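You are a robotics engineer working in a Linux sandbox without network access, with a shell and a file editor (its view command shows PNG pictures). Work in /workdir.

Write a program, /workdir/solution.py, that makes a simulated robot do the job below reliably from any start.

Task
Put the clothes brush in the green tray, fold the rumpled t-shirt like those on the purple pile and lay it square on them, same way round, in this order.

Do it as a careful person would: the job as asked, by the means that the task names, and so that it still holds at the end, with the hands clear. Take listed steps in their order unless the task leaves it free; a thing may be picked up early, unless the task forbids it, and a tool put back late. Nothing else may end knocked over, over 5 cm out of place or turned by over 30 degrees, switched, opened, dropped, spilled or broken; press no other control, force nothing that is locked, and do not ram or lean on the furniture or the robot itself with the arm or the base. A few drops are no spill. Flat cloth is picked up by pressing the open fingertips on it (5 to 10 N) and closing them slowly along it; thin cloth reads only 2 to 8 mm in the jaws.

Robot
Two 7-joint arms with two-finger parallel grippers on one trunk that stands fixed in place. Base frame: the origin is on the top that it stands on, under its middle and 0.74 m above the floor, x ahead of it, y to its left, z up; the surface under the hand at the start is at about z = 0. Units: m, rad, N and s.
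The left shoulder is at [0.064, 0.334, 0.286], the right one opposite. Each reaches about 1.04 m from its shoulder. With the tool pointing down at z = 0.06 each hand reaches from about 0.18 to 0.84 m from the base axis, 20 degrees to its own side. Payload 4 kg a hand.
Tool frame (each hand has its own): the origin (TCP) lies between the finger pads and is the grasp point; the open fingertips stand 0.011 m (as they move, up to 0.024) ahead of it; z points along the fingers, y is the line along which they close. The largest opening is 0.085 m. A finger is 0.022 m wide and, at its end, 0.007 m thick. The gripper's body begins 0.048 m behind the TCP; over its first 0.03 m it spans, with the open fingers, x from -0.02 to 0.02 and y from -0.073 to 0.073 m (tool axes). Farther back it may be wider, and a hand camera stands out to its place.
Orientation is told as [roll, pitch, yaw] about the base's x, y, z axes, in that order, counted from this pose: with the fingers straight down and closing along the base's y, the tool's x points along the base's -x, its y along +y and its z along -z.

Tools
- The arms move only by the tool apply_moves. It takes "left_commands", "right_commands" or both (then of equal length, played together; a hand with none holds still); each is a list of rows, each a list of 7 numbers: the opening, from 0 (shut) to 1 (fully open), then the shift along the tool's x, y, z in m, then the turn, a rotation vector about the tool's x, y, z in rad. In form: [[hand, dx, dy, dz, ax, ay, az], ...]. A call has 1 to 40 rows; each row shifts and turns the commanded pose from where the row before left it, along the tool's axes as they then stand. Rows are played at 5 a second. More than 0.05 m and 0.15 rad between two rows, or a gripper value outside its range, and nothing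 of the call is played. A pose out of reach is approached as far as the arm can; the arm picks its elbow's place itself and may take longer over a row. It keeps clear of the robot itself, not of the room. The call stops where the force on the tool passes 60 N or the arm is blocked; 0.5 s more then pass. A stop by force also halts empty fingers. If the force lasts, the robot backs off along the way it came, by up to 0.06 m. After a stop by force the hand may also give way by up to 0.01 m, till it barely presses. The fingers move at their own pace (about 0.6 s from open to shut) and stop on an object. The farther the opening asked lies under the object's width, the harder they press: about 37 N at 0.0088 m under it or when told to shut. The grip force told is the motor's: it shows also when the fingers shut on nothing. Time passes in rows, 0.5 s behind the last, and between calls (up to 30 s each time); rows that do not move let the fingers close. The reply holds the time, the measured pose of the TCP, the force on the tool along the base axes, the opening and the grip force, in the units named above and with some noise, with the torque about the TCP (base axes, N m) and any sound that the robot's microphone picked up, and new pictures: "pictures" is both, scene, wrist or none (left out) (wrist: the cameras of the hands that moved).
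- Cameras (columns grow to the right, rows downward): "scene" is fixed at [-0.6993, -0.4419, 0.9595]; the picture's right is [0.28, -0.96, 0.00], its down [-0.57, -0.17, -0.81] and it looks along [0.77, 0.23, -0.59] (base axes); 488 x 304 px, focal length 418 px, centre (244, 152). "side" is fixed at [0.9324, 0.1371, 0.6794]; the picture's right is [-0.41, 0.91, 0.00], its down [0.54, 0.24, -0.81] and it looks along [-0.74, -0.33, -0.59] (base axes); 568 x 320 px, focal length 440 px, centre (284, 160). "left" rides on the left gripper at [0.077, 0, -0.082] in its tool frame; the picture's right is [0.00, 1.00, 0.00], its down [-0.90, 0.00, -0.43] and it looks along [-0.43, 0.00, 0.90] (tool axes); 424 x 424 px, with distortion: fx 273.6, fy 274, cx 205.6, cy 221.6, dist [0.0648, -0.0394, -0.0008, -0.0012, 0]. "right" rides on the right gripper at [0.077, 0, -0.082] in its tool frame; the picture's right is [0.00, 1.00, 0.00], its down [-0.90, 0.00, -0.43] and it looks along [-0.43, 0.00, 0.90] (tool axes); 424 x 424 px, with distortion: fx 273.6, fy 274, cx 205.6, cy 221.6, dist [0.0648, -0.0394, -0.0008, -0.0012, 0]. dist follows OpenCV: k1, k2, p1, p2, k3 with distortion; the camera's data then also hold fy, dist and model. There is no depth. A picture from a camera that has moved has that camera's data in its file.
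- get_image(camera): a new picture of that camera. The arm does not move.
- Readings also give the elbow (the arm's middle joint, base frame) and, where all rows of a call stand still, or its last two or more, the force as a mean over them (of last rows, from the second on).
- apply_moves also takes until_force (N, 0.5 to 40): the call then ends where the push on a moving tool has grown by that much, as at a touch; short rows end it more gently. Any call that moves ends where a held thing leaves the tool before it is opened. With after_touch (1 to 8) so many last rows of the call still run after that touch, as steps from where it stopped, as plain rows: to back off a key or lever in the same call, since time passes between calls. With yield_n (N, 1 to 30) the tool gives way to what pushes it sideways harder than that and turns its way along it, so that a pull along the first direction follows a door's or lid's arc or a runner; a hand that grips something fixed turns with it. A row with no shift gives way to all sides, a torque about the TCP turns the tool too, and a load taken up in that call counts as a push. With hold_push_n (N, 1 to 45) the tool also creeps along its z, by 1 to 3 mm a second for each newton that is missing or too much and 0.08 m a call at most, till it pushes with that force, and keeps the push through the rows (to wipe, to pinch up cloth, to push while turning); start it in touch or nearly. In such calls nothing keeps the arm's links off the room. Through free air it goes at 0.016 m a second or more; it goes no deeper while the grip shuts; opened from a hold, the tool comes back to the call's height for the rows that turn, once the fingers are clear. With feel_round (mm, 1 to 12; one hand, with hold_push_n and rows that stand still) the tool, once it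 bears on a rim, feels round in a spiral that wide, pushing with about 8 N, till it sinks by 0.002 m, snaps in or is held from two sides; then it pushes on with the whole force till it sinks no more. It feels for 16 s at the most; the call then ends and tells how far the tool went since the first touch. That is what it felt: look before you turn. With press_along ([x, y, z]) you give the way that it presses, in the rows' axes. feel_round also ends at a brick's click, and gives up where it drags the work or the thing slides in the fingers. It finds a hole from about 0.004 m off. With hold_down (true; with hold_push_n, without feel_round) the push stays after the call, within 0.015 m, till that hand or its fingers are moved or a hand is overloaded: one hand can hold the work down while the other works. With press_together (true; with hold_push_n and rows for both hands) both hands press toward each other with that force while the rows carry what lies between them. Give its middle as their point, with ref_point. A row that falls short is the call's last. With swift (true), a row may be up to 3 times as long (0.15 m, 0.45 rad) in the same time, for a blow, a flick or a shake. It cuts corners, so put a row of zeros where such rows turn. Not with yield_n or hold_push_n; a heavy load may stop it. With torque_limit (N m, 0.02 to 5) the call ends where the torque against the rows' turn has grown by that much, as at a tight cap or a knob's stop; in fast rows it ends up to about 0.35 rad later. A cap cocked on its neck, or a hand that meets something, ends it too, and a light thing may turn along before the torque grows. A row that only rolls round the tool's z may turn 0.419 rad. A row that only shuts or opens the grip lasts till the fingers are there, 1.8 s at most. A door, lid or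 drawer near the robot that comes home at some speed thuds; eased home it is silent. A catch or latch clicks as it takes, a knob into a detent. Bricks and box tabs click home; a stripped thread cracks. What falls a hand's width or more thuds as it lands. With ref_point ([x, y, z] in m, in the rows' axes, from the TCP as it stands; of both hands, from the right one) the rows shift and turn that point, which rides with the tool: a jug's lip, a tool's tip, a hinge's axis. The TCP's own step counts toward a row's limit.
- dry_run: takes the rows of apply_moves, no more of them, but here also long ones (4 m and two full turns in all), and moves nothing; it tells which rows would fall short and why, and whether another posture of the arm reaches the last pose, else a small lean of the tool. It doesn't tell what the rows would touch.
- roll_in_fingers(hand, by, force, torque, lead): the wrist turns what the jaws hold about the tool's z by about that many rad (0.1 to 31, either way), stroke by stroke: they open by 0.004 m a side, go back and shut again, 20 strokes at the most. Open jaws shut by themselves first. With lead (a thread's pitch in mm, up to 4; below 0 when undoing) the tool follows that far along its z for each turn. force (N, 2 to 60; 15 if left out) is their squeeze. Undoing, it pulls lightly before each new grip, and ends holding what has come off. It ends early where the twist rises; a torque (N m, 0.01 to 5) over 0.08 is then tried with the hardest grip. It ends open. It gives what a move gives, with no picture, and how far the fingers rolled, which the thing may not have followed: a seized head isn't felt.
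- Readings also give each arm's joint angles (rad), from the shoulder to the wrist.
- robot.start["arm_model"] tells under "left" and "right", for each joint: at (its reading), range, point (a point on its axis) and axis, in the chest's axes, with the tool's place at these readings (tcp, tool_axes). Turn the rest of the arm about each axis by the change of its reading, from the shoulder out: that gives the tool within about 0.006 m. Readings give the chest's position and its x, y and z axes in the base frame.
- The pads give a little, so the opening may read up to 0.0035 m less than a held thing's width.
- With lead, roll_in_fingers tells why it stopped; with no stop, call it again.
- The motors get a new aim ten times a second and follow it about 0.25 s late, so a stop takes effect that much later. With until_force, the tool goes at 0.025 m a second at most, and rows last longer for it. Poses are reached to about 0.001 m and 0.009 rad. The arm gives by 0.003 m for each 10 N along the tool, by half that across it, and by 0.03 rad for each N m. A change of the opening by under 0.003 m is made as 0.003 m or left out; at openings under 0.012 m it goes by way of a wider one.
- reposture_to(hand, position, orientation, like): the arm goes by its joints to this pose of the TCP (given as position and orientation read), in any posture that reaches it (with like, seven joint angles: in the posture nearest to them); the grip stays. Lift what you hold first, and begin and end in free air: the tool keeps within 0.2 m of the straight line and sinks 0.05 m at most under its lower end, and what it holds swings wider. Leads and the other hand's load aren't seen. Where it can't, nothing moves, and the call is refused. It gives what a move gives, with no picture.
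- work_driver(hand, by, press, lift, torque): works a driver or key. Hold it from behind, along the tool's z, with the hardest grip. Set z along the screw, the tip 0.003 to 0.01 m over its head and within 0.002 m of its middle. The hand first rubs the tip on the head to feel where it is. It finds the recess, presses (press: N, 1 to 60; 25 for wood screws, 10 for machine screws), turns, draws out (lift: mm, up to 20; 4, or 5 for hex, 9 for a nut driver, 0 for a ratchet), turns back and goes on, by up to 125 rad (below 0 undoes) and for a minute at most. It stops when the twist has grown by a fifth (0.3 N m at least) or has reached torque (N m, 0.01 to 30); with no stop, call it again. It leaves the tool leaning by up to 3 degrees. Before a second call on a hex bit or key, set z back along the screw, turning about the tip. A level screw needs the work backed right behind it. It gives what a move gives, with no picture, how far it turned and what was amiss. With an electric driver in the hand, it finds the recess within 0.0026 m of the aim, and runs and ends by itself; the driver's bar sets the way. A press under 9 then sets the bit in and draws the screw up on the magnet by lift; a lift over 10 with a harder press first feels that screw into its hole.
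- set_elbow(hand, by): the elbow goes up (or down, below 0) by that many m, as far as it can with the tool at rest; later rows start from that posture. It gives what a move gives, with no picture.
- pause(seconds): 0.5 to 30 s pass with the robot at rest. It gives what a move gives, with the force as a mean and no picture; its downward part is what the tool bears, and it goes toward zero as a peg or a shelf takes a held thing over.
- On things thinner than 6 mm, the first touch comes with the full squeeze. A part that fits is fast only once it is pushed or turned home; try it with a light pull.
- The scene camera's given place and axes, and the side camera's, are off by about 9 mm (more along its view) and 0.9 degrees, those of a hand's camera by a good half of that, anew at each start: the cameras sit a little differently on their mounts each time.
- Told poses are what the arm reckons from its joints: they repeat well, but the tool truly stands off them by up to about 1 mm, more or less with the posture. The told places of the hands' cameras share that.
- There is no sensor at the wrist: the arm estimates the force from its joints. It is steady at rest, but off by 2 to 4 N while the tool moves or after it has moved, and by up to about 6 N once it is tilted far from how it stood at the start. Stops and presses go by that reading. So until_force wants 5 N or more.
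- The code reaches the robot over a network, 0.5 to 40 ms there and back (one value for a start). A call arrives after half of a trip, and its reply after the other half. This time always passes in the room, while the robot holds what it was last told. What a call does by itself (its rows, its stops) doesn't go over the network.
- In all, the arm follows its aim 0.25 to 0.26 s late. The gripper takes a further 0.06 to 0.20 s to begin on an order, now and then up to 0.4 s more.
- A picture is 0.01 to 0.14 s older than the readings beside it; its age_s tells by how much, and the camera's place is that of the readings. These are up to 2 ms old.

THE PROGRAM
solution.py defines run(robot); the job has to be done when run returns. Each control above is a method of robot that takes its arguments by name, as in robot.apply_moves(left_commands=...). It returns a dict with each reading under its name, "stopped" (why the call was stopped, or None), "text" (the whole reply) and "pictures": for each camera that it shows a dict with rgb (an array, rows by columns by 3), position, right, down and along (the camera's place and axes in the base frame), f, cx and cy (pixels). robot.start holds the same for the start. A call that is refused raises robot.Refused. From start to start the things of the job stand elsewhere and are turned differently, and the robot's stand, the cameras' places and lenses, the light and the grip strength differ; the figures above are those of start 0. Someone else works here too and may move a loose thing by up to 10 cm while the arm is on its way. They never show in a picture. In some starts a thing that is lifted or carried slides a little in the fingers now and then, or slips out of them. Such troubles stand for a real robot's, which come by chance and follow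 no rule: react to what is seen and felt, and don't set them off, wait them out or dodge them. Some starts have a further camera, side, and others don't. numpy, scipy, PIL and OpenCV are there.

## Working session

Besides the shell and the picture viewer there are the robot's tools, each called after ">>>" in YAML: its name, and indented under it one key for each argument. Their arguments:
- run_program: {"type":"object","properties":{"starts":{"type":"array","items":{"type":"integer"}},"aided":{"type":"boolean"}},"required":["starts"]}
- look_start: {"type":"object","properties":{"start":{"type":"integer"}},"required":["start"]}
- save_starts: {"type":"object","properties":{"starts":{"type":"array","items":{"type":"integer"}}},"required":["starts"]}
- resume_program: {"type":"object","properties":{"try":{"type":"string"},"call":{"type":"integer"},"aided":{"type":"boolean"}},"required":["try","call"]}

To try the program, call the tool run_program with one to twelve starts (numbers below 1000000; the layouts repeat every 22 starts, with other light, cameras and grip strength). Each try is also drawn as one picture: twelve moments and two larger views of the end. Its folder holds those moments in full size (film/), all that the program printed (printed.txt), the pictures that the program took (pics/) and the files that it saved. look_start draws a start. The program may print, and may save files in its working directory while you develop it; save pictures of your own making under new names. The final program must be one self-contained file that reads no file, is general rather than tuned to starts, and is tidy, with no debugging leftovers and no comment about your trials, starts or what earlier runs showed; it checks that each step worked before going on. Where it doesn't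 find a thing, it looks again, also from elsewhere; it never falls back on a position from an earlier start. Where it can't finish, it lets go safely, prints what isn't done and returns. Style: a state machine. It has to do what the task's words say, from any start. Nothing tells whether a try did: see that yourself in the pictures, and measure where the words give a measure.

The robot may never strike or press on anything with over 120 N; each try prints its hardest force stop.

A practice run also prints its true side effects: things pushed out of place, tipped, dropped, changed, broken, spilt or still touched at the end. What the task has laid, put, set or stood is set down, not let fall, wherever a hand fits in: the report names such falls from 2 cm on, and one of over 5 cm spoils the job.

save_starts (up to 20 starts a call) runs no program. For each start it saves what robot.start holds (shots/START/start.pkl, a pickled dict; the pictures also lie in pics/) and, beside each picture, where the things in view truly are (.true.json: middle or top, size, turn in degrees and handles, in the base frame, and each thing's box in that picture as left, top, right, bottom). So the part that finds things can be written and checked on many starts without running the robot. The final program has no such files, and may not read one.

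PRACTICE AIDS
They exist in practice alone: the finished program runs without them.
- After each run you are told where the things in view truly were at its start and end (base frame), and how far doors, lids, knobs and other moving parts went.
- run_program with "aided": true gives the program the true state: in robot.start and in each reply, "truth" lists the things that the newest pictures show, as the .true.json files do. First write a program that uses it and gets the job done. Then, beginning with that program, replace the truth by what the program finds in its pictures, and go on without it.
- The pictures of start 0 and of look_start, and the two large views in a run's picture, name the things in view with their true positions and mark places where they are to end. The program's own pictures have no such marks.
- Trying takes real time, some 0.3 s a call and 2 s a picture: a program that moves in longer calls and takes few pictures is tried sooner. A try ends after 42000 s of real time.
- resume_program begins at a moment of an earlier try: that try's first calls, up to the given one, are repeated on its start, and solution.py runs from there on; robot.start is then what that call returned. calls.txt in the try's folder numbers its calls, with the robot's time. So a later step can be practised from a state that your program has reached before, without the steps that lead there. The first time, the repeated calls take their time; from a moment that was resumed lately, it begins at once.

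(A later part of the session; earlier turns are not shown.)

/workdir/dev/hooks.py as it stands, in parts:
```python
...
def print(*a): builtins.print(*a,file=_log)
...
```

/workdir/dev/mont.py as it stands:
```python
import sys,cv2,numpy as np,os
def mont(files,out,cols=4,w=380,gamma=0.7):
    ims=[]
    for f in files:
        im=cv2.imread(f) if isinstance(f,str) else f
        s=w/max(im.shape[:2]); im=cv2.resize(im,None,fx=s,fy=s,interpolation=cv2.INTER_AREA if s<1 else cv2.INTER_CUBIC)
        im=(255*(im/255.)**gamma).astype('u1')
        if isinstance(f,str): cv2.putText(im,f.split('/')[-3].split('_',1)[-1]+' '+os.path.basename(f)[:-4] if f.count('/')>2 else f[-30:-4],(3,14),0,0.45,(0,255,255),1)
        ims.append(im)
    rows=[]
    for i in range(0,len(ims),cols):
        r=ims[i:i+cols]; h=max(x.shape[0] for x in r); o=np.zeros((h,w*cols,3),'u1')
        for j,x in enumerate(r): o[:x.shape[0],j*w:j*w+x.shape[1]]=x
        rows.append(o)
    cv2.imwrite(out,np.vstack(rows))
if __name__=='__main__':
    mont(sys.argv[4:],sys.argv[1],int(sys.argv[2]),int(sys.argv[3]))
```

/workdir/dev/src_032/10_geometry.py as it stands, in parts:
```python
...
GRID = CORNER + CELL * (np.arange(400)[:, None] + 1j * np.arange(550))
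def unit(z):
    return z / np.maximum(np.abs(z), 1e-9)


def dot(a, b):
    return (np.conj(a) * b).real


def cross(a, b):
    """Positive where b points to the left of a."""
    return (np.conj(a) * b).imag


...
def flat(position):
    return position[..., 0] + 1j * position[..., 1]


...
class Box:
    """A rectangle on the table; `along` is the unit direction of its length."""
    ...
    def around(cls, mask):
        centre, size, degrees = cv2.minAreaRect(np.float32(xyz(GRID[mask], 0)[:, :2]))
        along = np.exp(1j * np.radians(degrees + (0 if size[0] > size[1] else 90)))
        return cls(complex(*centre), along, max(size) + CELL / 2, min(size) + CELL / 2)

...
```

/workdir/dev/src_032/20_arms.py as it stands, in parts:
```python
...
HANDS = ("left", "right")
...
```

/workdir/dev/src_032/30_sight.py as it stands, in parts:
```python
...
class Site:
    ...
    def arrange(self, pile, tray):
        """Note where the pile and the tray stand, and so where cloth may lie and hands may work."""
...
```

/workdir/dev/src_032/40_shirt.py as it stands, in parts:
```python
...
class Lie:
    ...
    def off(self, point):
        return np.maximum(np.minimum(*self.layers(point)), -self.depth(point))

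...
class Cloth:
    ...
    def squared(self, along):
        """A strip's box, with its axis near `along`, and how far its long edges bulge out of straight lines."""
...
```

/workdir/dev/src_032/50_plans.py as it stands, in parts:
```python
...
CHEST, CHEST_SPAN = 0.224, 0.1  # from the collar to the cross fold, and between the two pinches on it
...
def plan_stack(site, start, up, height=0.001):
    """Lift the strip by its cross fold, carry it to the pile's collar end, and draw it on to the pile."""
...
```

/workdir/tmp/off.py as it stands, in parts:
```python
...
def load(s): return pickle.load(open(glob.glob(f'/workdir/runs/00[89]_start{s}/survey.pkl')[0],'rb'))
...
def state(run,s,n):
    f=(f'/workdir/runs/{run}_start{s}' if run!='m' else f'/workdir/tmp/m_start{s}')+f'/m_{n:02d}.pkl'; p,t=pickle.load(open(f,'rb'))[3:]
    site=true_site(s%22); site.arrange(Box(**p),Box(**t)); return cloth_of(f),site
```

```bash
cd /workdir && ls runs/032_start155 | head -80 | tr '\n' ' '; echo; for s in 155 156 158 159 161 162 163 164 165 175; do echo "--- $s"; grep -n -A22 "== stack" runs/032_start$s/log.txt | grep -E "plan|pile|stack along|w[0-9]" | cut -c1-200 | tail -8; grep -E "stack along|squared" runs/032_start$s/log.txt | tail -2; done
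```

```text
calls.txt d_01.png d_02.png d_03.png d_04.png d_05.png d_06.png d_07.png d_08.png d_09.png d_10.png d_11.png d_12.png d_13.png d_14.png d_15.png d_16.png d_17.png d_18.png d_19.png d_20.png d_21.png d_22.png d_23.png d_24.png d_25.png d_26.png d_27.png f_27_after.png film film.png log.txt m_01.pkl m_02.pkl m_03.pkl m_04.pkl m_05.pkl m_06.pkl m_07.pkl m_08.pkl m_09.pkl m_10.pkl m_11.pkl m_12.pkl m_13.pkl m_14.pkl m_15.pkl m_16.pkl m_17.pkl m_18.pkl m_19.pkl m_20.pkl m_21.pkl m_22.pkl m_23.pkl m_24.pkl m_25.pkl m_26.pkl m_27.pkl p_26_before.pkl p_26_before.png p_27_after.pkl p_27_after.png pics printed.txt solution.py 
--- 155
683-   t1336.8 +1.1 r1 n1 l [0.444 0.384 0.134] F[1 1 2] w51.9 dq[-0.0 0.0 -0.0] r [0.403 0.212 0.134] F[-1 2 1] w52.4 dq[0.0 -0.0 0.0]  
684-   t1338.7 +1.9 r1 n3 l [0.437 0.357 0.054] F[1 -0 0] w51.9 dq[0.0 -0.0 0.0] r [0.412 0.253 0.056] F[0 1 1] w52.4 dq[0.0 -0.0 0.0]  
685-   t1339.8 +1.1 r7 n3 l [0.438 0.356 0.027] F[2 1 8] w52.4 dq[0.0 -0.0 0.0] r [0.413 0.253 0.027] F[0 1 2] w52.4 dq[0.0 -0.0 0.0]  
686-   t1347.4 +7.6 r135 n5 l [0.438 0.356 0.030] F[1 -2 11] w7.7 dq[0.0 -0.0 0.0] r [0.413 0.254 0.030] F[-1 0 4] w8.8 dq[0.0 -0.0 0.0]  
687-   t1354.2 +6.8 r127 n31 l [0.146 0.002 0.105] F[4 1 2] w6.4 dq[0.2 -0.3 0.0] r [0.194 -0.093 0.108] F[1 -0 1] w5.5 dq[-0.2 0.3 -0.1]  
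688-   t1355.3 +1.1 r21 n1 l [0.146 0.001 0.106] F[3 1 2] w23.5 dq[0.2 -0.3 0.0] r [0.194 -0.093 0.108] F[1 0 0] w24.4 dq[-0.2 0.3 -0.1]  
689-   t1356.2 +0.9 r17 n1 l [0.146 0.002 0.109] F[2 2 1] w23.5 dq[0.2 -0.3 0.0] r [0.194 -0.093 0.113] F[1 -1 2] w24.4 dq[-0.2 0.3 -0.1]  
690-   t1357.7 +1.5 r14 n4 l [0.185 0.056 0.219] F[1 1 2] w23.5 dq[0.0 -0.0 0.0] r [0.212 -0.131 0.223] F[0 0 0] w24.4 dq[-0.2 0.2 0.0]  
  squared 0.428 x 0.163 ragged 5/-4 turn -0.3 widths [162 159 160 158 160] print (0.073,0.003)
  stack along -123 113 across -92 104 print (0.003,0.000)
--- 156
296-   t550.1 +1.1 r1 n1 l [0.433 -0.175 0.134] F[1 -1 -1] w52.5 dq[-0.0 0.0 -0.0] r [0.485 -0.360 0.134] F[-0 -2 -0] w52.9 dq[-0.0 0.0 -0.0]  
297-   t552.3 +2.2 r5 n4 l [0.434 -0.234 0.054] F[-1 1 -0] w52.5 dq[-0.0 0.1 -0.2] r [0.473 -0.334 0.054] F[0 0 -1] w52.9 dq[-0.0 0.0 -0.0]  
298-   t553.4 +1.1 r16 n3 l [0.435 -0.235 0.027] F[-1 1 6] w52.5 dq[-0.0 0.0 -0.1] r [0.474 -0.335 0.027] F[-0 0 6] w52.9 dq[-0.0 0.0 -0.0]  
299-   t556.6 +3.2 r87 n5 l [0.438 -0.235 0.031] F[1 1 6] w6.3 dq[-0.0 0.0 -0.1] r [0.475 -0.334 0.030] F[1 0 6] w6.3 dq[-0.0 0.0 -0.0]  
300-   t567.6 +11.0 r405 n40 l [0.311 0.011 0.106] F[1 1 0] w5.2 dq[0.2 -0.4 0.2] r [0.216 0.061 0.107] F[0 -1 -0] w5.9 dq[-2.6 2.2 0.8]  
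301-   t568.5 +0.9 r31 n1 l [0.311 0.011 0.106] F[1 1 0] w24.1 dq[0.2 -0.4 0.2] r [0.216 0.061 0.107] F[1 -1 0] w24.1 dq[-2.6 2.2 0.8]  
302-   t569.2 +0.7 r22 n1 l [0.311 0.010 0.110] F[1 2 -1] w24.1 dq[0.2 -0.4 0.2] r [0.216 0.062 0.111] F[-0 -1 -0] w24.1 dq[-2.6 2.2 0.7]  
303-   t570.6 +1.4 r33 n4 l [0.378 0.016 0.222] F[0 1 1] w24.1 dq[0.2 -0.4 0.2] r [0.180 0.056 0.221] F[1 0 -0] w24.1 dq[-2.4 1.9 0.6]  
  squared 0.428 x 0.169 ragged 7/-7 turn 1.6 widths [169 165 160 162 158] print (0.071,0.003)
  stack along -107 125 across -98 92 print (0.017,0.001)
--- 158
398-   t759.5 +1.1 r1 n1 l [0.319 0.284 0.134] F[1 0 1] w52.4 dq[-0.0 0.0 -0.0] r [0.430 0.156 0.133] F[4 4 -2] w52.4 dq[0.0 -0.0 0.0]  
399-   t761.0 +1.5 r1 n4 l [0.309 0.294 0.053] F[0 -2 2] w52.4 dq[-0.0 0.0 -0.0] r [0.380 0.215 0.053] F[2 3 -2] w52.4 dq[-0.0 0.0 -0.0]  
400-   t762.1 +1.1 r16 n3 l [0.310 0.294 0.026] F[-0 -1 8] w52.4 dq[-0.0 0.1 -0.1] r [0.380 0.215 0.026] F[1 4 3] w52.4 dq[-0.0 0.0 -0.0]  
401-   t769.6 +7.5 r278 n5 l [0.310 0.294 0.029] F[0 -1 12] w5.9 dq[-0.0 0.1 -0.1] r [0.379 0.216 0.029] F[0 1 3] w8.4 dq[-0.0 0.0 -0.0]  
402-   t778.1 +8.5 r275 n39 l [0.755 0.338 0.106] F[-0 1 2] w5.3 dq[0.1 -0.2 0.2] r [0.661 0.288 0.107] F[5 0 -3] w4.8 dq[0.3 -0.9 1.5]  
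403-   t779.2 +1.1 r40 n1 l [0.756 0.338 0.105] F[1 0 3] w24.1 dq[0.1 -0.2 0.2] r [0.661 0.288 0.107] F[4 -0 -4] w23.5 dq[0.3 -0.9 1.5]  
404-   t780.0 +0.8 r23 n1 l [0.755 0.338 0.109] F[-0 0 2] w24.1 dq[0.1 -0.2 0.2] r [0.661 0.288 0.111] F[4 -1 -6] w23.5 dq[0.3 -0.9 1.4]  
405-   t781.3 +1.3 r19 n4 l [0.724 0.369 0.219] F[1 1 -0] w24.1 dq[0.1 -0.2 0.2] r [0.585 0.270 0.221] F[6 -1 -2] w23.5 dq[0.4 -1.1 1.4]  
  squared 0.437 x 0.160 ragged 4/-3 turn -3.0 widths [160 154 151 153 154] print (0.071,0.006)
  stack along -116 118 across -108 96 print (0.009,-0.007)
--- 159
790-   t1531.6 +1.2 r1 n3 l [0.488 0.229 0.054] F[1 2 -1] w52.4 dq[0.0 -0.0 0.0] r [0.397 0.173 0.055] F[1 -0 2] w52.4 dq[0.1 -0.1 0.2]  
791-   t1532.7 +1.1 r9 n3 l [0.488 0.229 0.026] F[-3 1 3] w52.9 dq[0.0 -0.0 0.0] r [0.397 0.173 0.028] F[2 -0 5] w52.4 dq[0.1 -0.2 0.4]  
792-   t1541.1 +8.4 r140 n5 l [0.489 0.230 0.030] F[-0 1 4] w6.0 dq[0.0 -0.0 0.0] r [0.397 0.174 0.030] F[2 1 6] w7.1 dq[0.1 -0.2 0.4]  
793-   t1549.2 +8.1 r135 n34 l [0.645 0.393 0.107] F[-1 2 -1] w5.3 dq[-0.0 0.1 -0.1] r [0.567 0.320 0.108] F[3 1 -0] w4.8 dq[-0.1 0.3 -0.5]  
794-   t1550.2 +1.0 r13 n1 l [0.645 0.393 0.107] F[-1 2 -1] w24.5 dq[-0.0 0.1 -0.1] r [0.567 0.320 0.107] F[2 1 0] w24.0 dq[-0.1 0.3 -0.5]  
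795-   t1550.9 +0.7 r10 n1 l [0.645 0.393 0.111] F[-1 2 -1] w24.5 dq[-0.0 0.1 -0.1] r [0.567 0.319 0.111] F[2 0 1] w24.0 dq[-0.1 0.3 -0.4]  
796-   t1552.4 +1.5 r11 n4 l [0.650 0.430 0.221] F[-0 2 -1] w24.5 dq[-0.0 0.1 -0.0] r [0.540 0.269 0.221] F[2 0 -0] w24.0 dq[-0.2 0.4 -0.4]  
797-   t1554.2 +1.8 r1 n1 l [0.651 0.429 0.221] F[-0 2 -2] w60.4 dq[-0.0 0.1 -0.0] r [0.539 0.269 0.221] F[1 -0 0] w60.0 dq[-0.2 0.4 -0.4]  
  squared 0.425 x 0.159 ragged 6/-6 turn 2.7 widths [159 156 152 149 155] print (0.078,-0.005)
--- 161
267-   t505.5 +1.1 r18 n3 l [0.456 -0.223 0.026] F[2 0 3] w52.4 dq[0.0 -0.0 0.0] r [0.535 -0.288 0.025] F[-0 0 6] w52.8 dq[-0.0 0.0 -0.0]  
268-   t512.9 +7.4 r217 n5 l [0.457 -0.223 0.030] F[4 -1 4] w8.4 dq[0.0 -0.0 0.0] r [0.537 -0.288 0.029] F[3 -0 6] w6.0 dq[-0.0 0.0 -0.0]  
269-   t521.2 +8.3 r208 n38 l [0.264 0.045 0.106] F[0 -1 -0] w7.6 dq[-0.2 0.3 -0.1] r [0.320 -0.044 0.106] F[0 -0 0] w5.2 dq[-0.2 0.3 -0.2]  
270-   t522.1 +0.9 r26 n1 l [0.264 0.045 0.106] F[1 0 -0] w23.6 dq[-0.2 0.3 -0.1] r [0.321 -0.043 0.105] F[1 0 -0] w24.0 dq[-0.2 0.3 -0.2]  
271-   t522.8 +0.7 r17 n1 l [0.265 0.044 0.111] F[1 0 -2] w23.6 dq[-0.2 0.3 -0.1] r [0.321 -0.043 0.110] F[1 0 -1] w24.0 dq[-0.2 0.3 -0.2]  
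272-   t524.1 +1.3 r20 n4 l [0.214 0.048 0.221] F[3 -0 -0] w23.6 dq[-0.0 0.0 -0.0] r [0.325 -0.057 0.221] F[2 1 -1] w24.0 dq[-0.3 0.3 -0.1]  
277-   t539.4 +1.3 r1 n1 l [0.240 0.017 0.411] F[3 1 -1] w85.2 dq[-0.1 0.1 -0.0]  
278-  stack along -112 120 across -115 84 print (0.012,-0.014)
  squared 0.430 x 0.162 ragged 4/-3 turn -0.0 widths [162 154 146 145 148] print (0.071,0.002)
  stack along -112 120 across -115 84 print (0.012,-0.014)
--- 162
281-   t568.8 +1.1 r1 n1 l [0.410 0.264 0.132] F[1 1 1] w52.1 dq[-0.0 0.0 -0.0] r [0.408 0.092 0.135] F[1 0 2] w52.4 dq[-0.0 0.0 -0.0]  
282-   t570.7 +1.9 r2 n3 l [0.411 0.264 0.052] F[0 1 -0] w52.1 dq[-0.0 0.0 -0.0] r [0.409 0.158 0.054] F[1 -0 2] w52.4 dq[-0.1 0.1 -0.1]  
283-   t571.8 +1.1 r15 n3 l [0.411 0.263 0.025] F[-0 0 6] w52.4 dq[-0.0 0.0 -0.0] r [0.410 0.158 0.027] F[2 1 6] w52.4 dq[-0.1 0.2 -0.1]  
284-   t575.2 +3.4 r91 n5 l [0.412 0.264 0.028] F[0 0 9] w7.7 dq[-0.0 0.0 -0.0] r [0.410 0.159 0.029] F[3 0 7] w5.3 dq[-0.1 0.2 -0.1]  
285-   t583.9 +8.7 r232 n36 l [0.607 0.355 0.105] F[-0 1 -0] w6.8 dq[0.0 -0.1 0.1] r [0.507 0.322 0.107] F[0 -1 2] w4.3 dq[0.3 -0.7 1.2]  
286-   t585.0 +1.1 r33 n1 l [0.607 0.355 0.105] F[-0 0 -1] w23.9 dq[0.0 -0.1 0.1] r [0.507 0.322 0.106] F[1 -0 2] w24.5 dq[0.3 -0.7 1.2]  
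287-   t585.9 +0.9 r17 n1 l [0.608 0.355 0.109] F[-1 1 -1] w23.9 dq[0.0 -0.1 0.1] r [0.507 0.322 0.111] F[0 -1 0] w24.5 dq[0.3 -0.7 1.2]  
288-   t588.0 +2.1 r20 n4 l [0.602 0.375 0.218] F[0 -0 -2] w23.9 dq[0.0 -0.1 0.0] r [0.447 0.287 0.220] F[-0 0 1] w24.5 dq[0.4 -0.9 1.1]  
  squared 0.427 x 0.165 ragged 4/-15 turn 1.5 widths [168 148 152 144 140] print (0.075,0.001)
  stack along -112 121 across -106 91 print (0.010,0.004)
--- 163
488-   t966.3 +1.4 r1 n4 l [0.306 0.198 0.052] F[-2 1 0] w52.5 dq[0.0 -0.0 0.0] r [0.395 0.138 0.053] F[-1 -0 0] w52.5 dq[-0.0 -0.0 0.0]  
489-   t967.5 +1.2 r16 n3 l [0.307 0.198 0.024] F[-2 1 9] w52.8 dq[0.0 -0.0 0.0] r [0.396 0.138 0.026] F[-2 -1 7] w52.5 dq[-0.0 0.0 -0.0]  
490-   t970.6 +3.1 r97 n5 l [0.308 0.197 0.028] F[-1 0 11] w6.9 dq[0.0 -0.0 0.0] r [0.396 0.139 0.029] F[-2 1 5] w5.9 dq[-0.0 0.0 -0.0]  
491-   t978.1 +7.5 r215 n35 l [0.678 0.359 0.105] F[-3 1 -0] w5.9 dq[-0.0 0.0 -0.0] r [0.613 0.273 0.107] F[-1 0 -1] w5.3 dq[0.1 -0.1 0.1]  
492-   t979.0 +0.9 r27 n1 l [0.678 0.359 0.105] F[-3 2 0] w24.1 dq[-0.0 0.0 -0.0] r [0.614 0.273 0.107] F[0 1 -1] w24.4 dq[0.1 -0.1 0.1]  
493-   t979.7 +0.7 r17 n1 l [0.678 0.359 0.109] F[-2 0 -2] w24.1 dq[-0.0 0.0 -0.0] r [0.614 0.272 0.110] F[-0 1 -2] w24.4 dq[0.1 -0.1 0.1]  
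494-   t981.8 +2.1 r25 n4 l [0.677 0.360 0.218] F[1 1 0] w24.1 dq[-0.0 0.0 -0.0] r [0.591 0.193 0.220] F[-0 1 -0] w24.4 dq[0.1 -0.2 0.1]  
498-   t997.7 +1.3 r1 n1 r [0.493 0.215 0.393] F[-0 -0 -1] w85.1 dq[-0.0 0.0 -0.0]  
  squared 0.414 x 0.168 ragged 12/-4 turn -2.8 widths [161 149 149 144 146] print (0.067,-0.004)
  stack along -103 118 across -95 96 print (0.021,-0.015)
--- 164
460-   t906.3 +7.7 r170 n5 l [0.423 -0.203 0.029] F[1 -1 6] w6.3 dq[0.1 -0.1 0.1] r [0.389 -0.302 0.028] F[2 2 10] w7.6 dq[0.0 -0.0 0.0]  
461-   t912.7 +6.4 r168 n29 l [0.090 -0.513 0.104] F[2 -0 2] w6.1 dq[0.1 -0.2 0.2] r [0.114 -0.616 0.105] F[1 2 2] w6.7 dq[0.3 -0.4 0.2]  
462-   t913.7 +1.0 r25 n1 l [0.090 -0.513 0.104] F[1 -0 3] w23.9 dq[0.1 -0.2 0.2] r [0.114 -0.616 0.105] F[0 2 1] w23.5 dq[0.3 -0.4 0.2]  
463-   t914.4 +0.7 r24 n1 l [0.090 -0.513 0.108] F[1 0 2] w23.9 dq[0.1 -0.2 0.2] r [0.115 -0.617 0.109] F[-1 2 0] w23.9 dq[0.3 -0.4 0.2]  
464-   t915.7 +1.3 r35 n4 l [0.142 -0.441 0.219] F[1 -0 3] w24.4 dq[0.0 -0.1 0.1] r [0.114 -0.616 0.219] F[0 2 -2] w23.9 dq[0.4 -0.4 0.0]  
468-   t922.8 +1.3 r1 n1 l [0.213 -0.349 0.393] F[1 -0 2] w84.8 dq[-0.0 0.0 -0.0]  
469-  stack along -127 110 across -82 117 print (-0.003,0.001)
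470-   t924.1 +1.3 r1 n1 l [0.213 -0.349 0.393] F[1 -0 2] w60.1 dq[-0.0 0.0 -0.0] r [0.222 -0.583 0.460] F[1 3 -1] w60.1 dq[-0.0 0.0 0.0]  
  squared 0.430 x 0.161 ragged 3/-6 turn -0.9 widths [162 157 156 151 151] print (0.074,-0.002)
  stack along -127 110 across -82 117 print (-0.003,0.001)
--- 165
329-   t639.5 +2.2 r2 n4 l [0.514 -0.289 0.055] F[-3 0 -1] w52.1 dq[-0.0 0.0 -0.0] r [0.612 -0.328 0.052] F[-1 2 1] w52.5 dq[0.0 -0.0 0.0]  
330-   t640.7 +1.2 r18 n3 l [0.514 -0.290 0.027] F[-2 2 4] w52.5 dq[-0.0 0.0 -0.0] r [0.612 -0.329 0.025] F[-2 1 6] w52.5 dq[0.0 -0.0 0.0]  
331-   t648.2 +7.5 r269 n5 l [0.514 -0.290 0.031] F[-0 -1 4] w6.3 dq[-0.0 0.0 -0.0] r [0.613 -0.328 0.029] F[-0 2 7] w6.7 dq[0.0 -0.0 0.0]  
332-   t656.8 +8.6 r234 n40 l [0.296 -0.021 0.105] F[-2 -1 1] w5.3 dq[-0.1 0.1 0.0] r [0.354 -0.109 0.104] F[-2 2 0] w6.3 dq[-0.1 0.1 -0.1]  
333-   t658.0 +1.2 r31 n1 l [0.296 -0.021 0.105] F[-0 0 -0] w23.9 dq[-0.1 0.1 0.0] r [0.354 -0.109 0.105] F[-2 1 0] w24.4 dq[-0.1 0.1 -0.1]  
334-   t658.7 +0.7 r19 n1 l [0.296 -0.021 0.110] F[-1 1 -1] w23.9 dq[-0.1 0.1 0.0] r [0.354 -0.109 0.109] F[-1 2 -2] w24.4 dq[-0.1 0.1 -0.1]  
335-   t660.1 +1.4 r28 n4 l [0.238 0.009 0.220] F[-0 1 1] w23.9 dq[-0.1 0.1 -0.0] r [0.352 -0.110 0.219] F[-2 2 -1] w24.4 dq[-0.1 0.1 -0.0]  
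339-   t673.7 +1.4 r1 n1 l [0.225 0.044 0.399] F[-1 -0 -2] w85.3 dq[0.0 -0.0 -0.0]  
  squared 0.430 x 0.169 ragged 6/-8 turn 0.8 widths [163 161 155 152 158] print (0.078,-0.001)
  stack along -126 112 across -118 84 print (0.016,-0.009)
--- 175
227-   t429.1 +2.0 r5 n3 l [0.346 0.210 0.052] F[1 -1 0] w52.4 dq[-0.0 0.0 -0.0] r [0.408 0.123 0.054] F[2 -2 -1] w52.4 dq[-0.1 0.1 -0.1]  
228-   t430.2 +1.1 r22 n3 l [0.347 0.209 0.025] F[1 -1 8] w52.7 dq[-0.0 0.0 -0.0] r [0.408 0.123 0.027] F[-0 -2 4] w52.4 dq[-0.1 0.1 -0.1]  
229-   t437.8 +7.6 r242 n5 l [0.347 0.209 0.028] F[1 -0 11] w6.8 dq[-0.0 0.0 -0.0] r [0.409 0.123 0.029] F[-1 -2 5] w8.5 dq[-0.1 0.1 -0.1]  
230-   t445.9 +8.1 r216 n36 l [0.610 0.480 0.105] F[-1 0 1] w6.5 dq[-0.2 0.4 -0.3] r [0.549 0.393 0.106] F[-1 -1 -1] w4.8 dq[0.1 -0.2 0.2]  
231-   t447.0 +1.1 r39 n1 l [0.610 0.480 0.105] F[-0 -0 -0] w24.5 dq[-0.2 0.4 -0.3] r [0.549 0.393 0.106] F[0 -1 -2] w23.5 dq[0.1 -0.2 0.2]  
232-   t448.5 +1.5 r31 n1 l [0.609 0.480 0.109] F[0 -0 -1] w24.5 dq[-0.2 0.4 -0.3] r [0.548 0.393 0.111] F[-0 -1 -1] w23.5 dq[0.1 -0.2 0.2]  
233-   t450.0 +1.5 r27 n4 l [0.592 0.493 0.219] F[1 -1 -0] w24.5 dq[-0.3 0.5 -0.3] r [0.533 0.320 0.220] F[-2 1 -1] w23.5 dq[0.1 -0.2 0.2]  
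238-   t460.2 +1.4 r1 n1 l [0.452 0.483 0.411] F[0 -1 -1] w84.7 dq[-0.0 0.0 -0.0]  
  squared 0.425 x 0.158 ragged 3/-7 turn 0.9 widths [156 155 150 144 146] print (0.070,0.003)
  stack along -109 126 across -102 86 print (0.014,0.007)
```

```bash
cd /workdir && python3 dev/mont.py tmp/a.png 5 360 $(for s in 155 156 158 161 162 163 164 165 175; do ls runs/032_start$s/p_*after.png | tail -1; done) && echo ok
```

```text
ok
```

View /workdir/tmp/a.png

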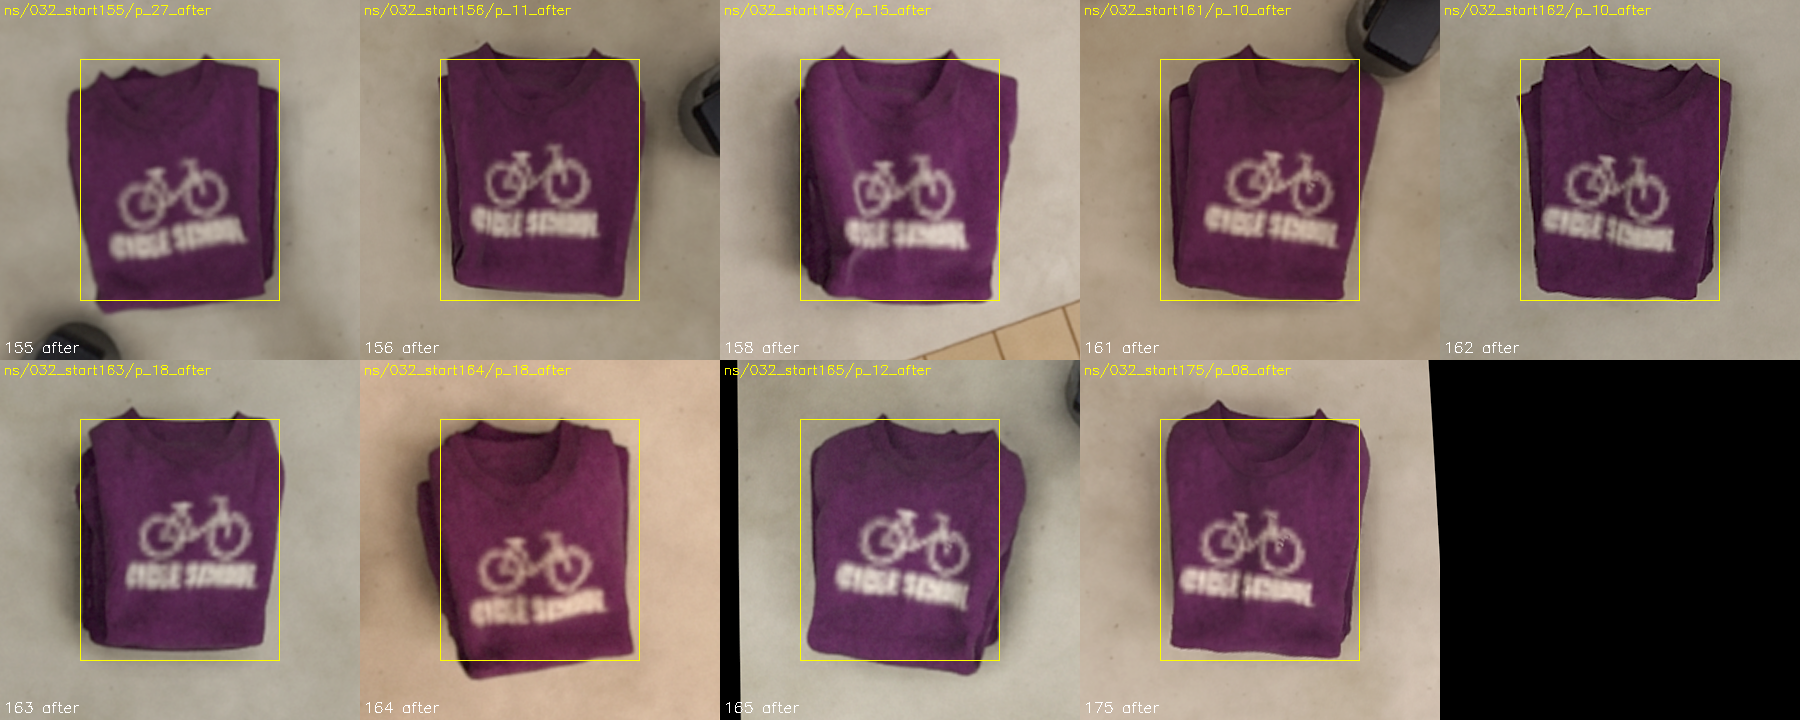

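```bash
cd /workdir && tail -22 runs/032_start164/calls.txt | cut -c1-260; cat tmp/off.py; for s in 155 156 158 161 162 163 164 165 175; do echo "--- $s"; grep -A12 "== stack" runs/032_start$s/log.txt | grep -E "plan|pile" | tail -3; done
```

```text
352 881.2 s get_image
353 888.0 s reposture_to
354 894.4 s reposture_to
355 895.5 s apply_moves
356 895.6 s get_image
357 895.6 s get_image
358 896.7 s apply_moves
359 898.6 s apply_moves
360 906.3 s apply_moves
361 912.7 s apply_moves
362 913.7 s apply_moves
363 914.4 s apply_moves
364 915.7 s apply_moves
365 917.8 s reposture_to
366 921.5 s reposture_to
367 922.8 s apply_moves
368 922.9 s get_image
369 922.9 s get_image
370 924.1 s apply_moves
371 927.1 s reposture_to
372 930.9 s reposture_to
373 934.6 s reposture_to
import glob,pickle,json,sys,time
sys.path.insert(0,'/workdir/dev')
from mont import mont
for f in sorted(glob.glob('/workdir/dev/src/[1-5]*.py')): exec(compile(open(f).read(),f,'exec'))
np.set_printoptions(precision=3,suppress=True,linewidth=200)
def load(s): return pickle.load(open(glob.glob(f'/workdir/runs/00[89]_start{s}/survey.pkl')[0],'rb'))
def truth(s):
    T={}
    for c in('scene','side','left','right'):
        for t in json.load(open(f'/workdir/shots/{s}/pics/000_{c}.true.json'))['things']:
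            n=t['name']
            if n.startswith('folded') and t['centre'][2]<0.05: continue
            T.setdefault(n,{}).update(t)
    return T
def toolpose(p):
    y=p['right']; x=-0.902*p['down']-0.431*p['along']; R=np.stack([x,y,np.cross(x,y)],1); return p['position']-R@CAMERA_IN_TOOL,R
def views(s):
    V=load(s); P=[r['pictures'][h] for h,r in V]; white={h:table_colour([p for p,(g,_) in zip(P[:12],V) if g==h]) for h in HANDS}; out=[]
    for i,(h,r) in enumerate(V):
        o=P[i^1] if i<12 else P[0 if h=='right' else 1]
        balls=np.vstack([body(h,posture(h,*toolpose(P[i]))[0])[:9],body(OTHER[h],posture(OTHER[h],*toolpose(o))[0],0.1),MAST_BALLS])
        out.append(View(P[i],balls,0.085,white[h]))
    return out
def px(z): i=(np.asarray(z)-CORNER)/CELL; return np.int32(np.round(np.stack([i.imag,i.real],-1)))
def poly(im,z,col,closed_=True): cv2.polylines(im,[px(z)],closed_,col,1)
def edge(im,m,col): cv2.drawContours(im,cv2.findContours(m.astype('u1'),cv2.RETR_LIST,cv2.CHAIN_APPROX_NONE)[0],-1,col,1)
def up(im): return np.ascontiguousarray(im[::-1,::-1])
PAL=np.array([(0,0,0),(200,200,200),(90,140,170),(140,30,140),(40,160,40),(0,140,255),(120,60,30)],'u1')
def true_site(s):
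    site=Site(); site.__dict__.update(pickle.load(open('/workdir/tmp/sites2.pkl','rb'))[s])
    T=truth(s); p=T['folded school t-shirt']; t=T['green tray']; tc=t.get('centre',t.get('top'))
    site.arrange(Box(complex(*p['centre'][:2]),np.exp(1j*np.radians(p['yaw']+90)),.229,.189),Box(complex(*tc[:2]),np.exp(1j*np.radians(t['yaw']+90)),.212,.132)); return site
def cloth_of(f):
    m,e,h,p,t=pickle.load(open(f,'rb')); u=lambda b:np.unpackbits(b)[:GRID.size].reshape(GRID.shape).astype(bool)
    return Cloth(u(m),u(e),u(h))
def state(run,s,n):
    f=(f'/workdir/runs/{run}_start{s}' if run!='m' else f'/workdir/tmp/m_start{s}')+f'/m_{n:02d}.pkl'; p,t=pickle.load(open(f,'rb'))[3:]
    site=true_site(s%22); site.arrange(Box(**p),Box(**t)); return cloth_of(f),site
--- 155
  pile (0.240,-0.006) 29 tray (0.256,0.539)
  plan left (0.436,0.354) -> (0.145,0.002) lean 0.26 max 0.65 end 0.65 cost 2.53
  plan right (0.413,0.257) -> (0.193,-0.093) lean 0.39 max 0.44 end 0.44 cost 2.53
--- 156
  pile (0.220,-0.037) -120 tray (0.666,-0.446)
  plan left (0.436,-0.239) -> (0.312,0.011) lean 0.52 max 0.77 end 0.64 cost 3.80
  plan right (0.473,-0.332) -> (0.216,0.062) lean 0.26 max 0.33 end 0.26 cost 3.80
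--- 158
  pile (0.677,0.389) 116 tray (0.210,-0.099)
  plan left (0.309,0.295) -> (0.756,0.338) lean 0.13 max 0.42 end 0.42 cost 4.55
  plan right (0.375,0.220) -> (0.662,0.288) lean 0.78 max 1.05 end 0.78 cost 4.55
--- 161
  pile (0.220,-0.042) -150 tray (0.654,-0.482)
  plan left (0.458,-0.224) -> (0.264,0.044) lean 0.26 max 0.83 end 0.47 cost 3.07
  plan right (0.534,-0.288) -> (0.321,-0.044) lean 0.13 max 0.42 end 0.24 cost 3.07
--- 162
  pile (0.537,0.420) 106 tray (0.173,-0.111)
  plan left (0.411,0.264) -> (0.608,0.355) lean 0.00 max 0.20 end 0.20 cost 3.84
  plan right (0.409,0.164) -> (0.506,0.322) lean 0.65 max 0.98 end 0.68 cost 3.84
--- 163
  pile (0.579,0.371) 143 tray (0.218,-0.146)
  plan left (0.307,0.198) -> (0.678,0.359) lean 0.00 max 0.40 end 0.20 cost 4.71
  plan right (0.389,0.142) -> (0.614,0.273) lean 0.78 max 1.05 end 0.86 cost 4.71
--- 164
  pile (0.182,-0.545) 16 tray (0.238,0.074)
  plan left (0.420,-0.208) -> (0.091,-0.513) lean 0.65 max 0.98 end 0.98 cost 4.03
  plan right (0.387,-0.302) -> (0.115,-0.616) lean 0.00 max 0.00 end 0.00 cost 4.03
--- 165
  pile (0.254,-0.108) -151 tray (0.720,-0.533)
  plan left (0.518,-0.292) -> (0.296,-0.021) lean 0.52 max 0.77 end 0.77 cost 2.94
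  plan right (0.611,-0.328) -> (0.354,-0.109) lean 0.00 max 0.80 end 0.20 cost 2.94
--- 175
  pile (0.514,0.491) 142 tray (0.135,-0.147)
  plan left (0.346,0.210) -> (0.609,0.480) lean 0.00 max 0.20 end 0.20 cost 3.49
  plan right (0.403,0.128) -> (0.548,0.393) lean 0.65 max 0.98 end 0.75 cost 3.49
```

```bash
cd /workdir && python3 dev/mont.py tmp/a.png 5 360 $(for s in 155 156 158 161 162 163 164 165 175; do ls runs/032_start$s/p_*before.png | tail -1; done) && echo ok
```

```text
ok
```

View /workdir/tmp/a.png

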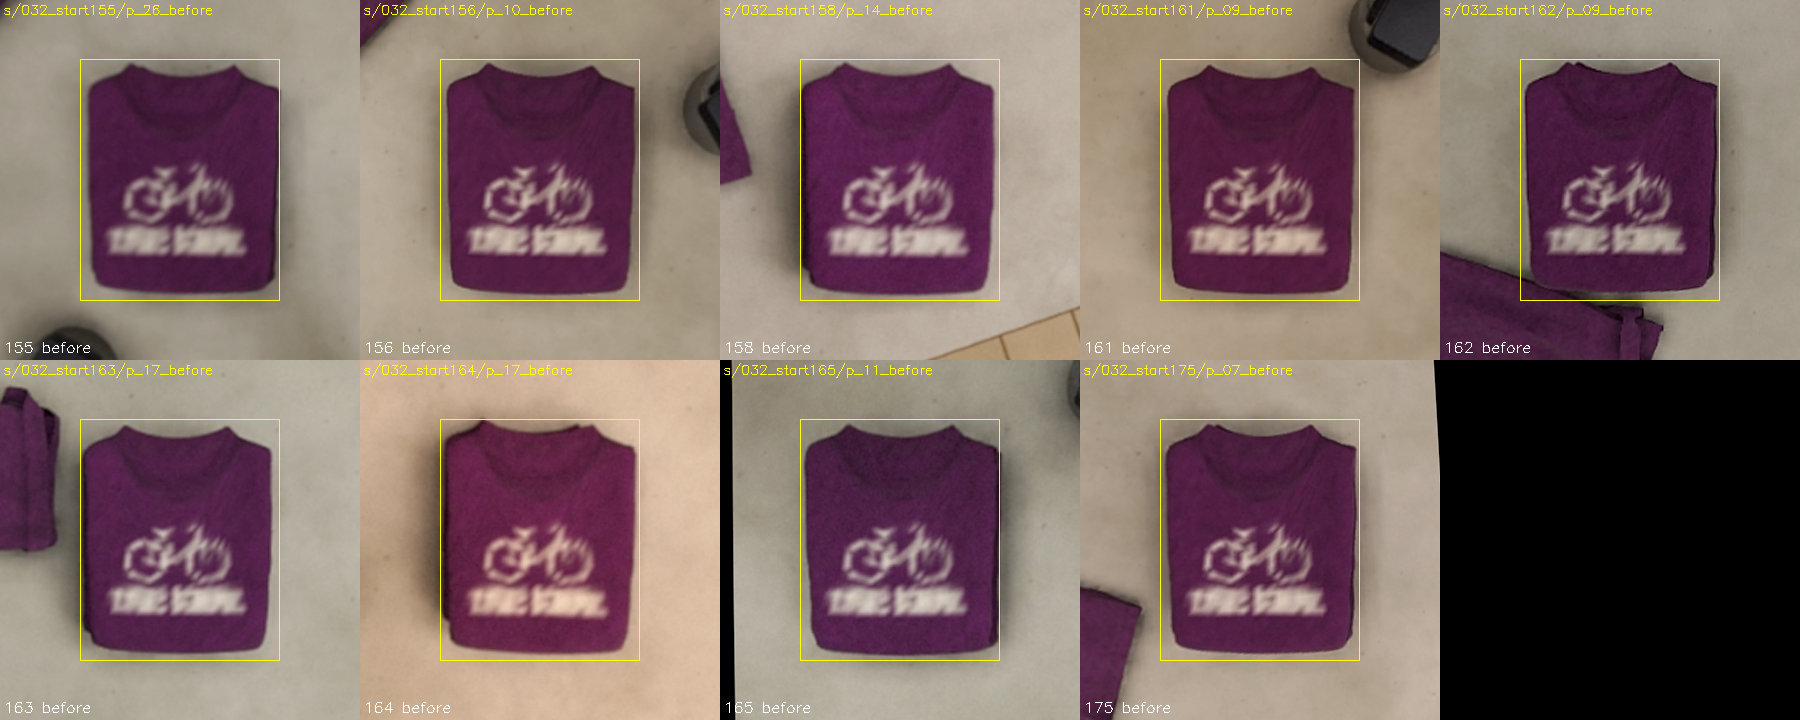

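```bash
cd /workdir && cat > tmp/t_st.py <<'E'
exec(open('/workdir/tmp/off.py').read())
import re
ROT={155:6.5,156:-2,158:0,161:-6,162:-5,163:0,164:7,165:-7,175:-4}
for s in ROT:
    f=sorted(glob.glob(f'/workdir/runs/032_start{s}/p_*before.pkl'))[-1]; n=int(re.findall(r'p_(\d+)',f)[0])+1
    cloth,site=state('032',s,n); pile=Box(**pickle.load(open(f,'rb'))[3]); site.arrange(pile,site.tray)
    b=Box.around(cloth.mask); along=b.along*np.sign(dot(b.along,GRID[cloth.emblem].mean()-b.centre)); strip=cloth.squared(along)[0]
    plan=plan_stack(site,strip.centre+strip.along*(strip.length/2-CHEST),strip.along)
    log=open(f'/workdir/runs/032_start{s}/log.txt').read().split('== stack')[-1]; L=[l for l in log.split('\n') if ' n5 ' in l][0]; L2=log.split(L)[1].split('\n')[1]
    w0=dict(zip(HANDS,re.findall(r'w([\d.]+)',L))); w1=dict(zip(HANDS,re.findall(r'w([\d.]+)',L2)))
    print(s,'rot',ROT[s],'cost %.2f'%plan.cost,'turn %.0f'%np.degrees(np.angle(pile.along/strip.along)))
    for h,(P,A) in sorted(plan.paths.items(),key=lambda e:-cross(pile.along,flat(e[1][0][-3])-pile.centre)):
        y=flat(A[:,:,1]); y=unit(y)*np.sign(dot(unit(y[-3]),pile.along)); z=flat(A[:,:,2])/y
        print('   ',h[0],w0[h],w1[h],'splay %.2f'%z[1].imag,'pitch',' '.join('%4.1f'%v for v in np.arcsin(A[:,2,1]*np.sign(dot(unit(flat(A[-3,:,1])),pile.along)))[1:-2]))
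E
python3 tmp/t_st.py
```

```text
155 rot 6.5 cost 2.53 turn 42
    l 7.7 6.4 splay -0.26 pitch -0.0 -0.4 -0.6 -0.6 -0.4 -0.4 -0.4 -0.4 -0.4 -0.4 -0.4 -0.4 -0.6 -0.6 -0.6 -0.6 -0.6 -0.6
    r 8.8 5.5 splay 0.38 pitch  0.0  0.0  0.0  0.0  0.2  0.2  0.2  0.2  0.2  0.2  0.2  0.2  0.2  0.0  0.0  0.0 -0.2 -0.2
156 rot -2 cost 3.80 turn -142
    l 6.3 5.2 splay -0.50 pitch -0.0 -0.0 -0.0  0.2  0.4  0.4  0.4  0.4  0.4  0.6  0.6  0.6  0.4  0.4  0.4  0.4  0.4  0.4
    r 6.3 5.9 splay 0.26 pitch  0.0  0.0  0.0  0.0  0.0  0.0  0.0  0.0  0.0  0.2  0.2  0.2  0.0  0.0  0.0  0.0  0.0  0.0
158 rot 0 cost 4.55 turn -106
    r 8.4 4.8 splay -0.70 pitch -0.0  0.2  0.4  0.4  0.4  0.4  0.4  0.4  0.4  0.6  0.8  0.8  0.6  0.4  0.2  0.2 -0.0 -0.0
    l 5.9 5.3 splay -0.13 pitch -0.0 -0.0 -0.0 -0.0 -0.0 -0.0 -0.0 -0.0 -0.0 -0.0 -0.0 -0.0 -0.2 -0.2 -0.4 -0.4 -0.4 -0.4
161 rot -6 cost 3.07 turn -21
    r 6.0 5.2 splay -0.13 pitch -0.0 -0.0 -0.0 -0.2 -0.4 -0.2 -0.0  0.2  0.2  0.2  0.4  0.4  0.2  0.2  0.2  0.2  0.2  0.2
    l 8.4 7.6 splay 0.26 pitch  0.0 -0.2 -0.4 -0.6 -0.8 -0.6 -0.6 -0.4 -0.2  0.0  0.2  0.2  0.0 -0.2 -0.2 -0.4 -0.4 -0.4
162 rot -5 cost 3.84 turn -73
    r 5.3 4.3 splay -0.61 pitch -0.0  0.2  0.4  0.4  0.4  0.4  0.4  0.4  0.4  0.6  0.8  0.8  0.6  0.6  0.4  0.4  0.2  0.2
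    l 7.7 6.8 splay -0.00 pitch -0.0 -0.2 -0.2 -0.2 -0.2 -0.2 -0.2 -0.2 -0.2 -0.2 -0.2 -0.2 -0.2 -0.2 -0.2 -0.2 -0.2 -0.2
163 rot 0 cost 4.71 turn -93
    r 5.9 5.3 splay -0.70 pitch -0.0  0.2  0.2  0.2  0.2  0.2  0.2  0.2  0.4  0.6  0.8  0.6  0.6  0.6  0.4  0.4  0.4  0.4
    l 6.9 5.9 splay -0.00 pitch  0.0  0.0  0.0  0.0  0.0  0.0  0.0  0.0  0.2  0.4  0.4  0.4  0.4  0.4  0.2  0.2  0.2  0.2
164 rot 7 cost 4.03 turn 36
    l 6.3 6.1 splay -0.61 pitch -0.0 -0.2 -0.4 -0.6 -0.6 -0.6 -0.6 -0.6 -0.6 -0.6 -0.6 -0.6 -0.6 -0.6 -0.6 -0.6 -0.8 -0.8
    r 7.6 6.7 splay 0.00 pitch -0.0 -0.0 -0.0 -0.0 -0.0 -0.0 -0.0 -0.0 -0.0 -0.0 -0.0 -0.0 -0.0 -0.0 -0.0 -0.0 -0.0 -0.0
165 rot -7 cost 2.94 turn -39
    r 6.7 6.3 splay -0.00 pitch  0.0  0.0  0.0 -0.2 -0.2  0.0  0.2  0.2  0.2  0.4  0.6  0.8  0.6  0.4  0.2  0.2  0.2  0.2
    l 6.3 5.3 splay 0.50 pitch  0.0 -0.2 -0.2 -0.4 -0.6 -0.4 -0.4 -0.4 -0.2  0.0  0.2  0.2  0.0 -0.2 -0.2 -0.4 -0.6 -0.6
175 rot -4 cost 3.49 turn -73
    r 8.5 4.8 splay -0.61 pitch -0.0  0.2  0.4  0.4  0.4  0.4  0.4  0.4  0.4  0.6  0.8  0.8  0.8  0.6  0.4  0.4  0.4  0.4
    l 6.8 6.5 splay -0.00 pitch -0.0 -0.0 -0.0 -0.0 -0.2 -0.2 -0.2 -0.2 -0.2 -0.2 -0.2 -0.2 -0.2 -0.2 -0.2 -0.2 -0.2 -0.2
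```

```bash
cd /workdir && grep -n -E "^[a-z_]+: |letting|Not done|stay where|      !" runs/032_start166/log.txt | cut -c1-420; echo; tail -32 runs/032_start166/log.txt | cut -c1-220
```

```text
133:spread: stopped in row 3 (right hand): the held thing left the tool; the commanded pose is now the measured one
141:      ! left hand out of reach, approached as far as the arm can: row 1 (row 1: joint 4 at its end (1 is at the shoulder); short by 0.024 m and 0.0 rad)
164:draw_out: stopped in row 3 (right hand): the held thing left the tool; the commanded pose is now the measured one
363:spread: stopped in row 3 (left hand): the held thing left the tool; the commanded pose is now the measured one
614:      ! left hand out of reach, approached as far as the arm can: row 21 (row 21: joint 6 at its end (1 is at the shoulder); short by 0.003 m and 0.052 rad)
615:fold_first: a pose was out of reach
619:letting go: a move was refused (row 1 steps farther than a row can; nothing moved)
788:spread: stopped in row 3 (right hand): the held thing left the tool; the commanded pose is now the measured one
793:      ! left hand out of reach, approached as far as the arm can: row 1 (row 1: joint 4 at its end (1 is at the shoulder); short by 0.046 m and 0.0 rad)
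794:letting go: a pose was out of reach
802:Not done: fold the t-shirt; lay it on the pile

   t1446.3 +1.7 r1 n1 r [0.374 -0.115 0.559] F[-0 0 1] w85.2 dq[-0.2 0.3 -0.0]  
shirt area 0.1229 box 0.417 x 0.383 print 0.0045 views 2 (0.445,-0.257)
== make_out t 1446.3
  fit False 24.7
  fit True 14.1
== spread t 1446.3
  plan left (0.505,-0.051) -> (0.280,-0.210) lean 0.00 max 0.52 end 0.20 cost 23.06
  plan right (0.661,-0.238) -> (0.445,-0.436) lean 0.00 max 0.83 end 0.21 cost 23.06
picture 31 spread_hehe 23.1
   t1454.2 r5 repost r [0.661 -0.238 0.133] dq 0.01 
   t1457.1 r2 repost l [0.529 0.401 0.347] dq 0.02 
   t1460.0 r2 repost l [0.504 -0.051 0.133] dq 0.00 
   t1461.3 +1.3 r1 n1 l [0.504 -0.051 0.133] F[-1 3 1] w40.4 dq[0.0 -0.0 0.0] r [0.661 -0.238 0.133] F[-1 0 1] w40.4 dq[-0.0 0.0 -0.0]  
   t1462.4 +1.1 r1 n3 l [0.505 -0.051 0.053] F[-2 1 -0] w40.4 dq[0.0 0.0 0.0] r [0.661 -0.238 0.054] F[-1 0 2] w40.4 dq[0.0 -0.0 0.0]  
   t1463.5 +1.1 r7 n3 l [0.505 -0.051 0.025] F[-1 1 2] w40.8 dq[0.0 0.0 -0.0] r [0.662 -0.238 0.025] F[-2 -0 4] w40.8 dq[-0.0 0.0 -0.0]  
   t1470.8 +7.3 r117 n5 l [0.505 -0.051 0.026] F[1 -1 2] w7.6 dq[0.0 0.0 0.0] r [0.661 -0.236 0.027] F[-2 0 6] w7.2 dq[-0.0 0.0 -0.0]  
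   t1472.0 +1.2 r12 n8 swift l [0.483 -0.071 0.182] F[-2 1 0] w3.6 dq[0.0 -0.1 0.1] r [0.637 -0.255 0.181] F[-1 -2 1] w0.0 dq[-0.0 0.1 -0.1] miss 327 stopped in row 3 (right hand): the held thing left the tool
spread: stopped in row 3 (right hand): the held thing left the tool; the commanded pose is now the measured one
   t1473.3 +1.3 r14 n1 r [0.637 -0.255 0.182] F[-2 -1 1] w60.0 dq[-0.0 0.1 -0.1]  
   t1478.5 r62 repost r [0.222 -0.583 0.460] dq 0.01 
   t1482.0 r34 repost l [0.390 -0.251 0.281] dq 0.10 
   t1482.9 +0.9 r8 n1 l [0.391 -0.252 0.281] F[-0 1 2] w3.6 dq[0.0 0.0 -0.0] miss 46 
      ! left hand out of reach, approached as far as the arm can: row 1 (row 1: joint 4 at its end (1 is at the shoulder); short by 0.046 m and 0.0 rad)
letting go: a pose was out of reach
   t1484.7 +1.8 r13 n5 l [0.391 -0.252 0.141] F[-2 2 2] w3.6 dq[0.0 0.0 -0.0]  
   t1489.9 +5.2 r58 n3 until l [0.392 -0.252 0.037] F[-0 1 5] w3.6 dq[0.0 -0.0 0.0] miss 10 stopped in row 3 (left hand): the force on the tool changed by as much as was asked
   t1491.2 +1.3 r15 n1 l [0.392 -0.251 0.035] F[-2 2 -0] w60.4 dq[0.0 0.0 -0.0] r [0.222 -0.583 0.460] F[-1 -1 2] w60.0 dq[-0.0 0.0 0.0]  
   t1492.7 +1.5 r12 n5 l [0.392 -0.251 0.199] F[2 0 1] w60.4 dq[0.0 -0.0 0.0]  
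   t1493.4 +0.7 r0 n1 l [0.392 -0.252 0.198] F[2 3 2] w60.4 dq[0.0 -0.0 0.0] r [0.222 -0.583 0.460] F[-1 -1 2] w60.0 dq[-0.0 0.0 0.0]  
   t1496.9 r2 repost l [0.576 0.317 0.403] dq 0.01 
   t1500.2 r2 repost l [0.222 0.582 0.460] dq 0.03 
Not done: fold the t-shirt; lay it on the pile
```

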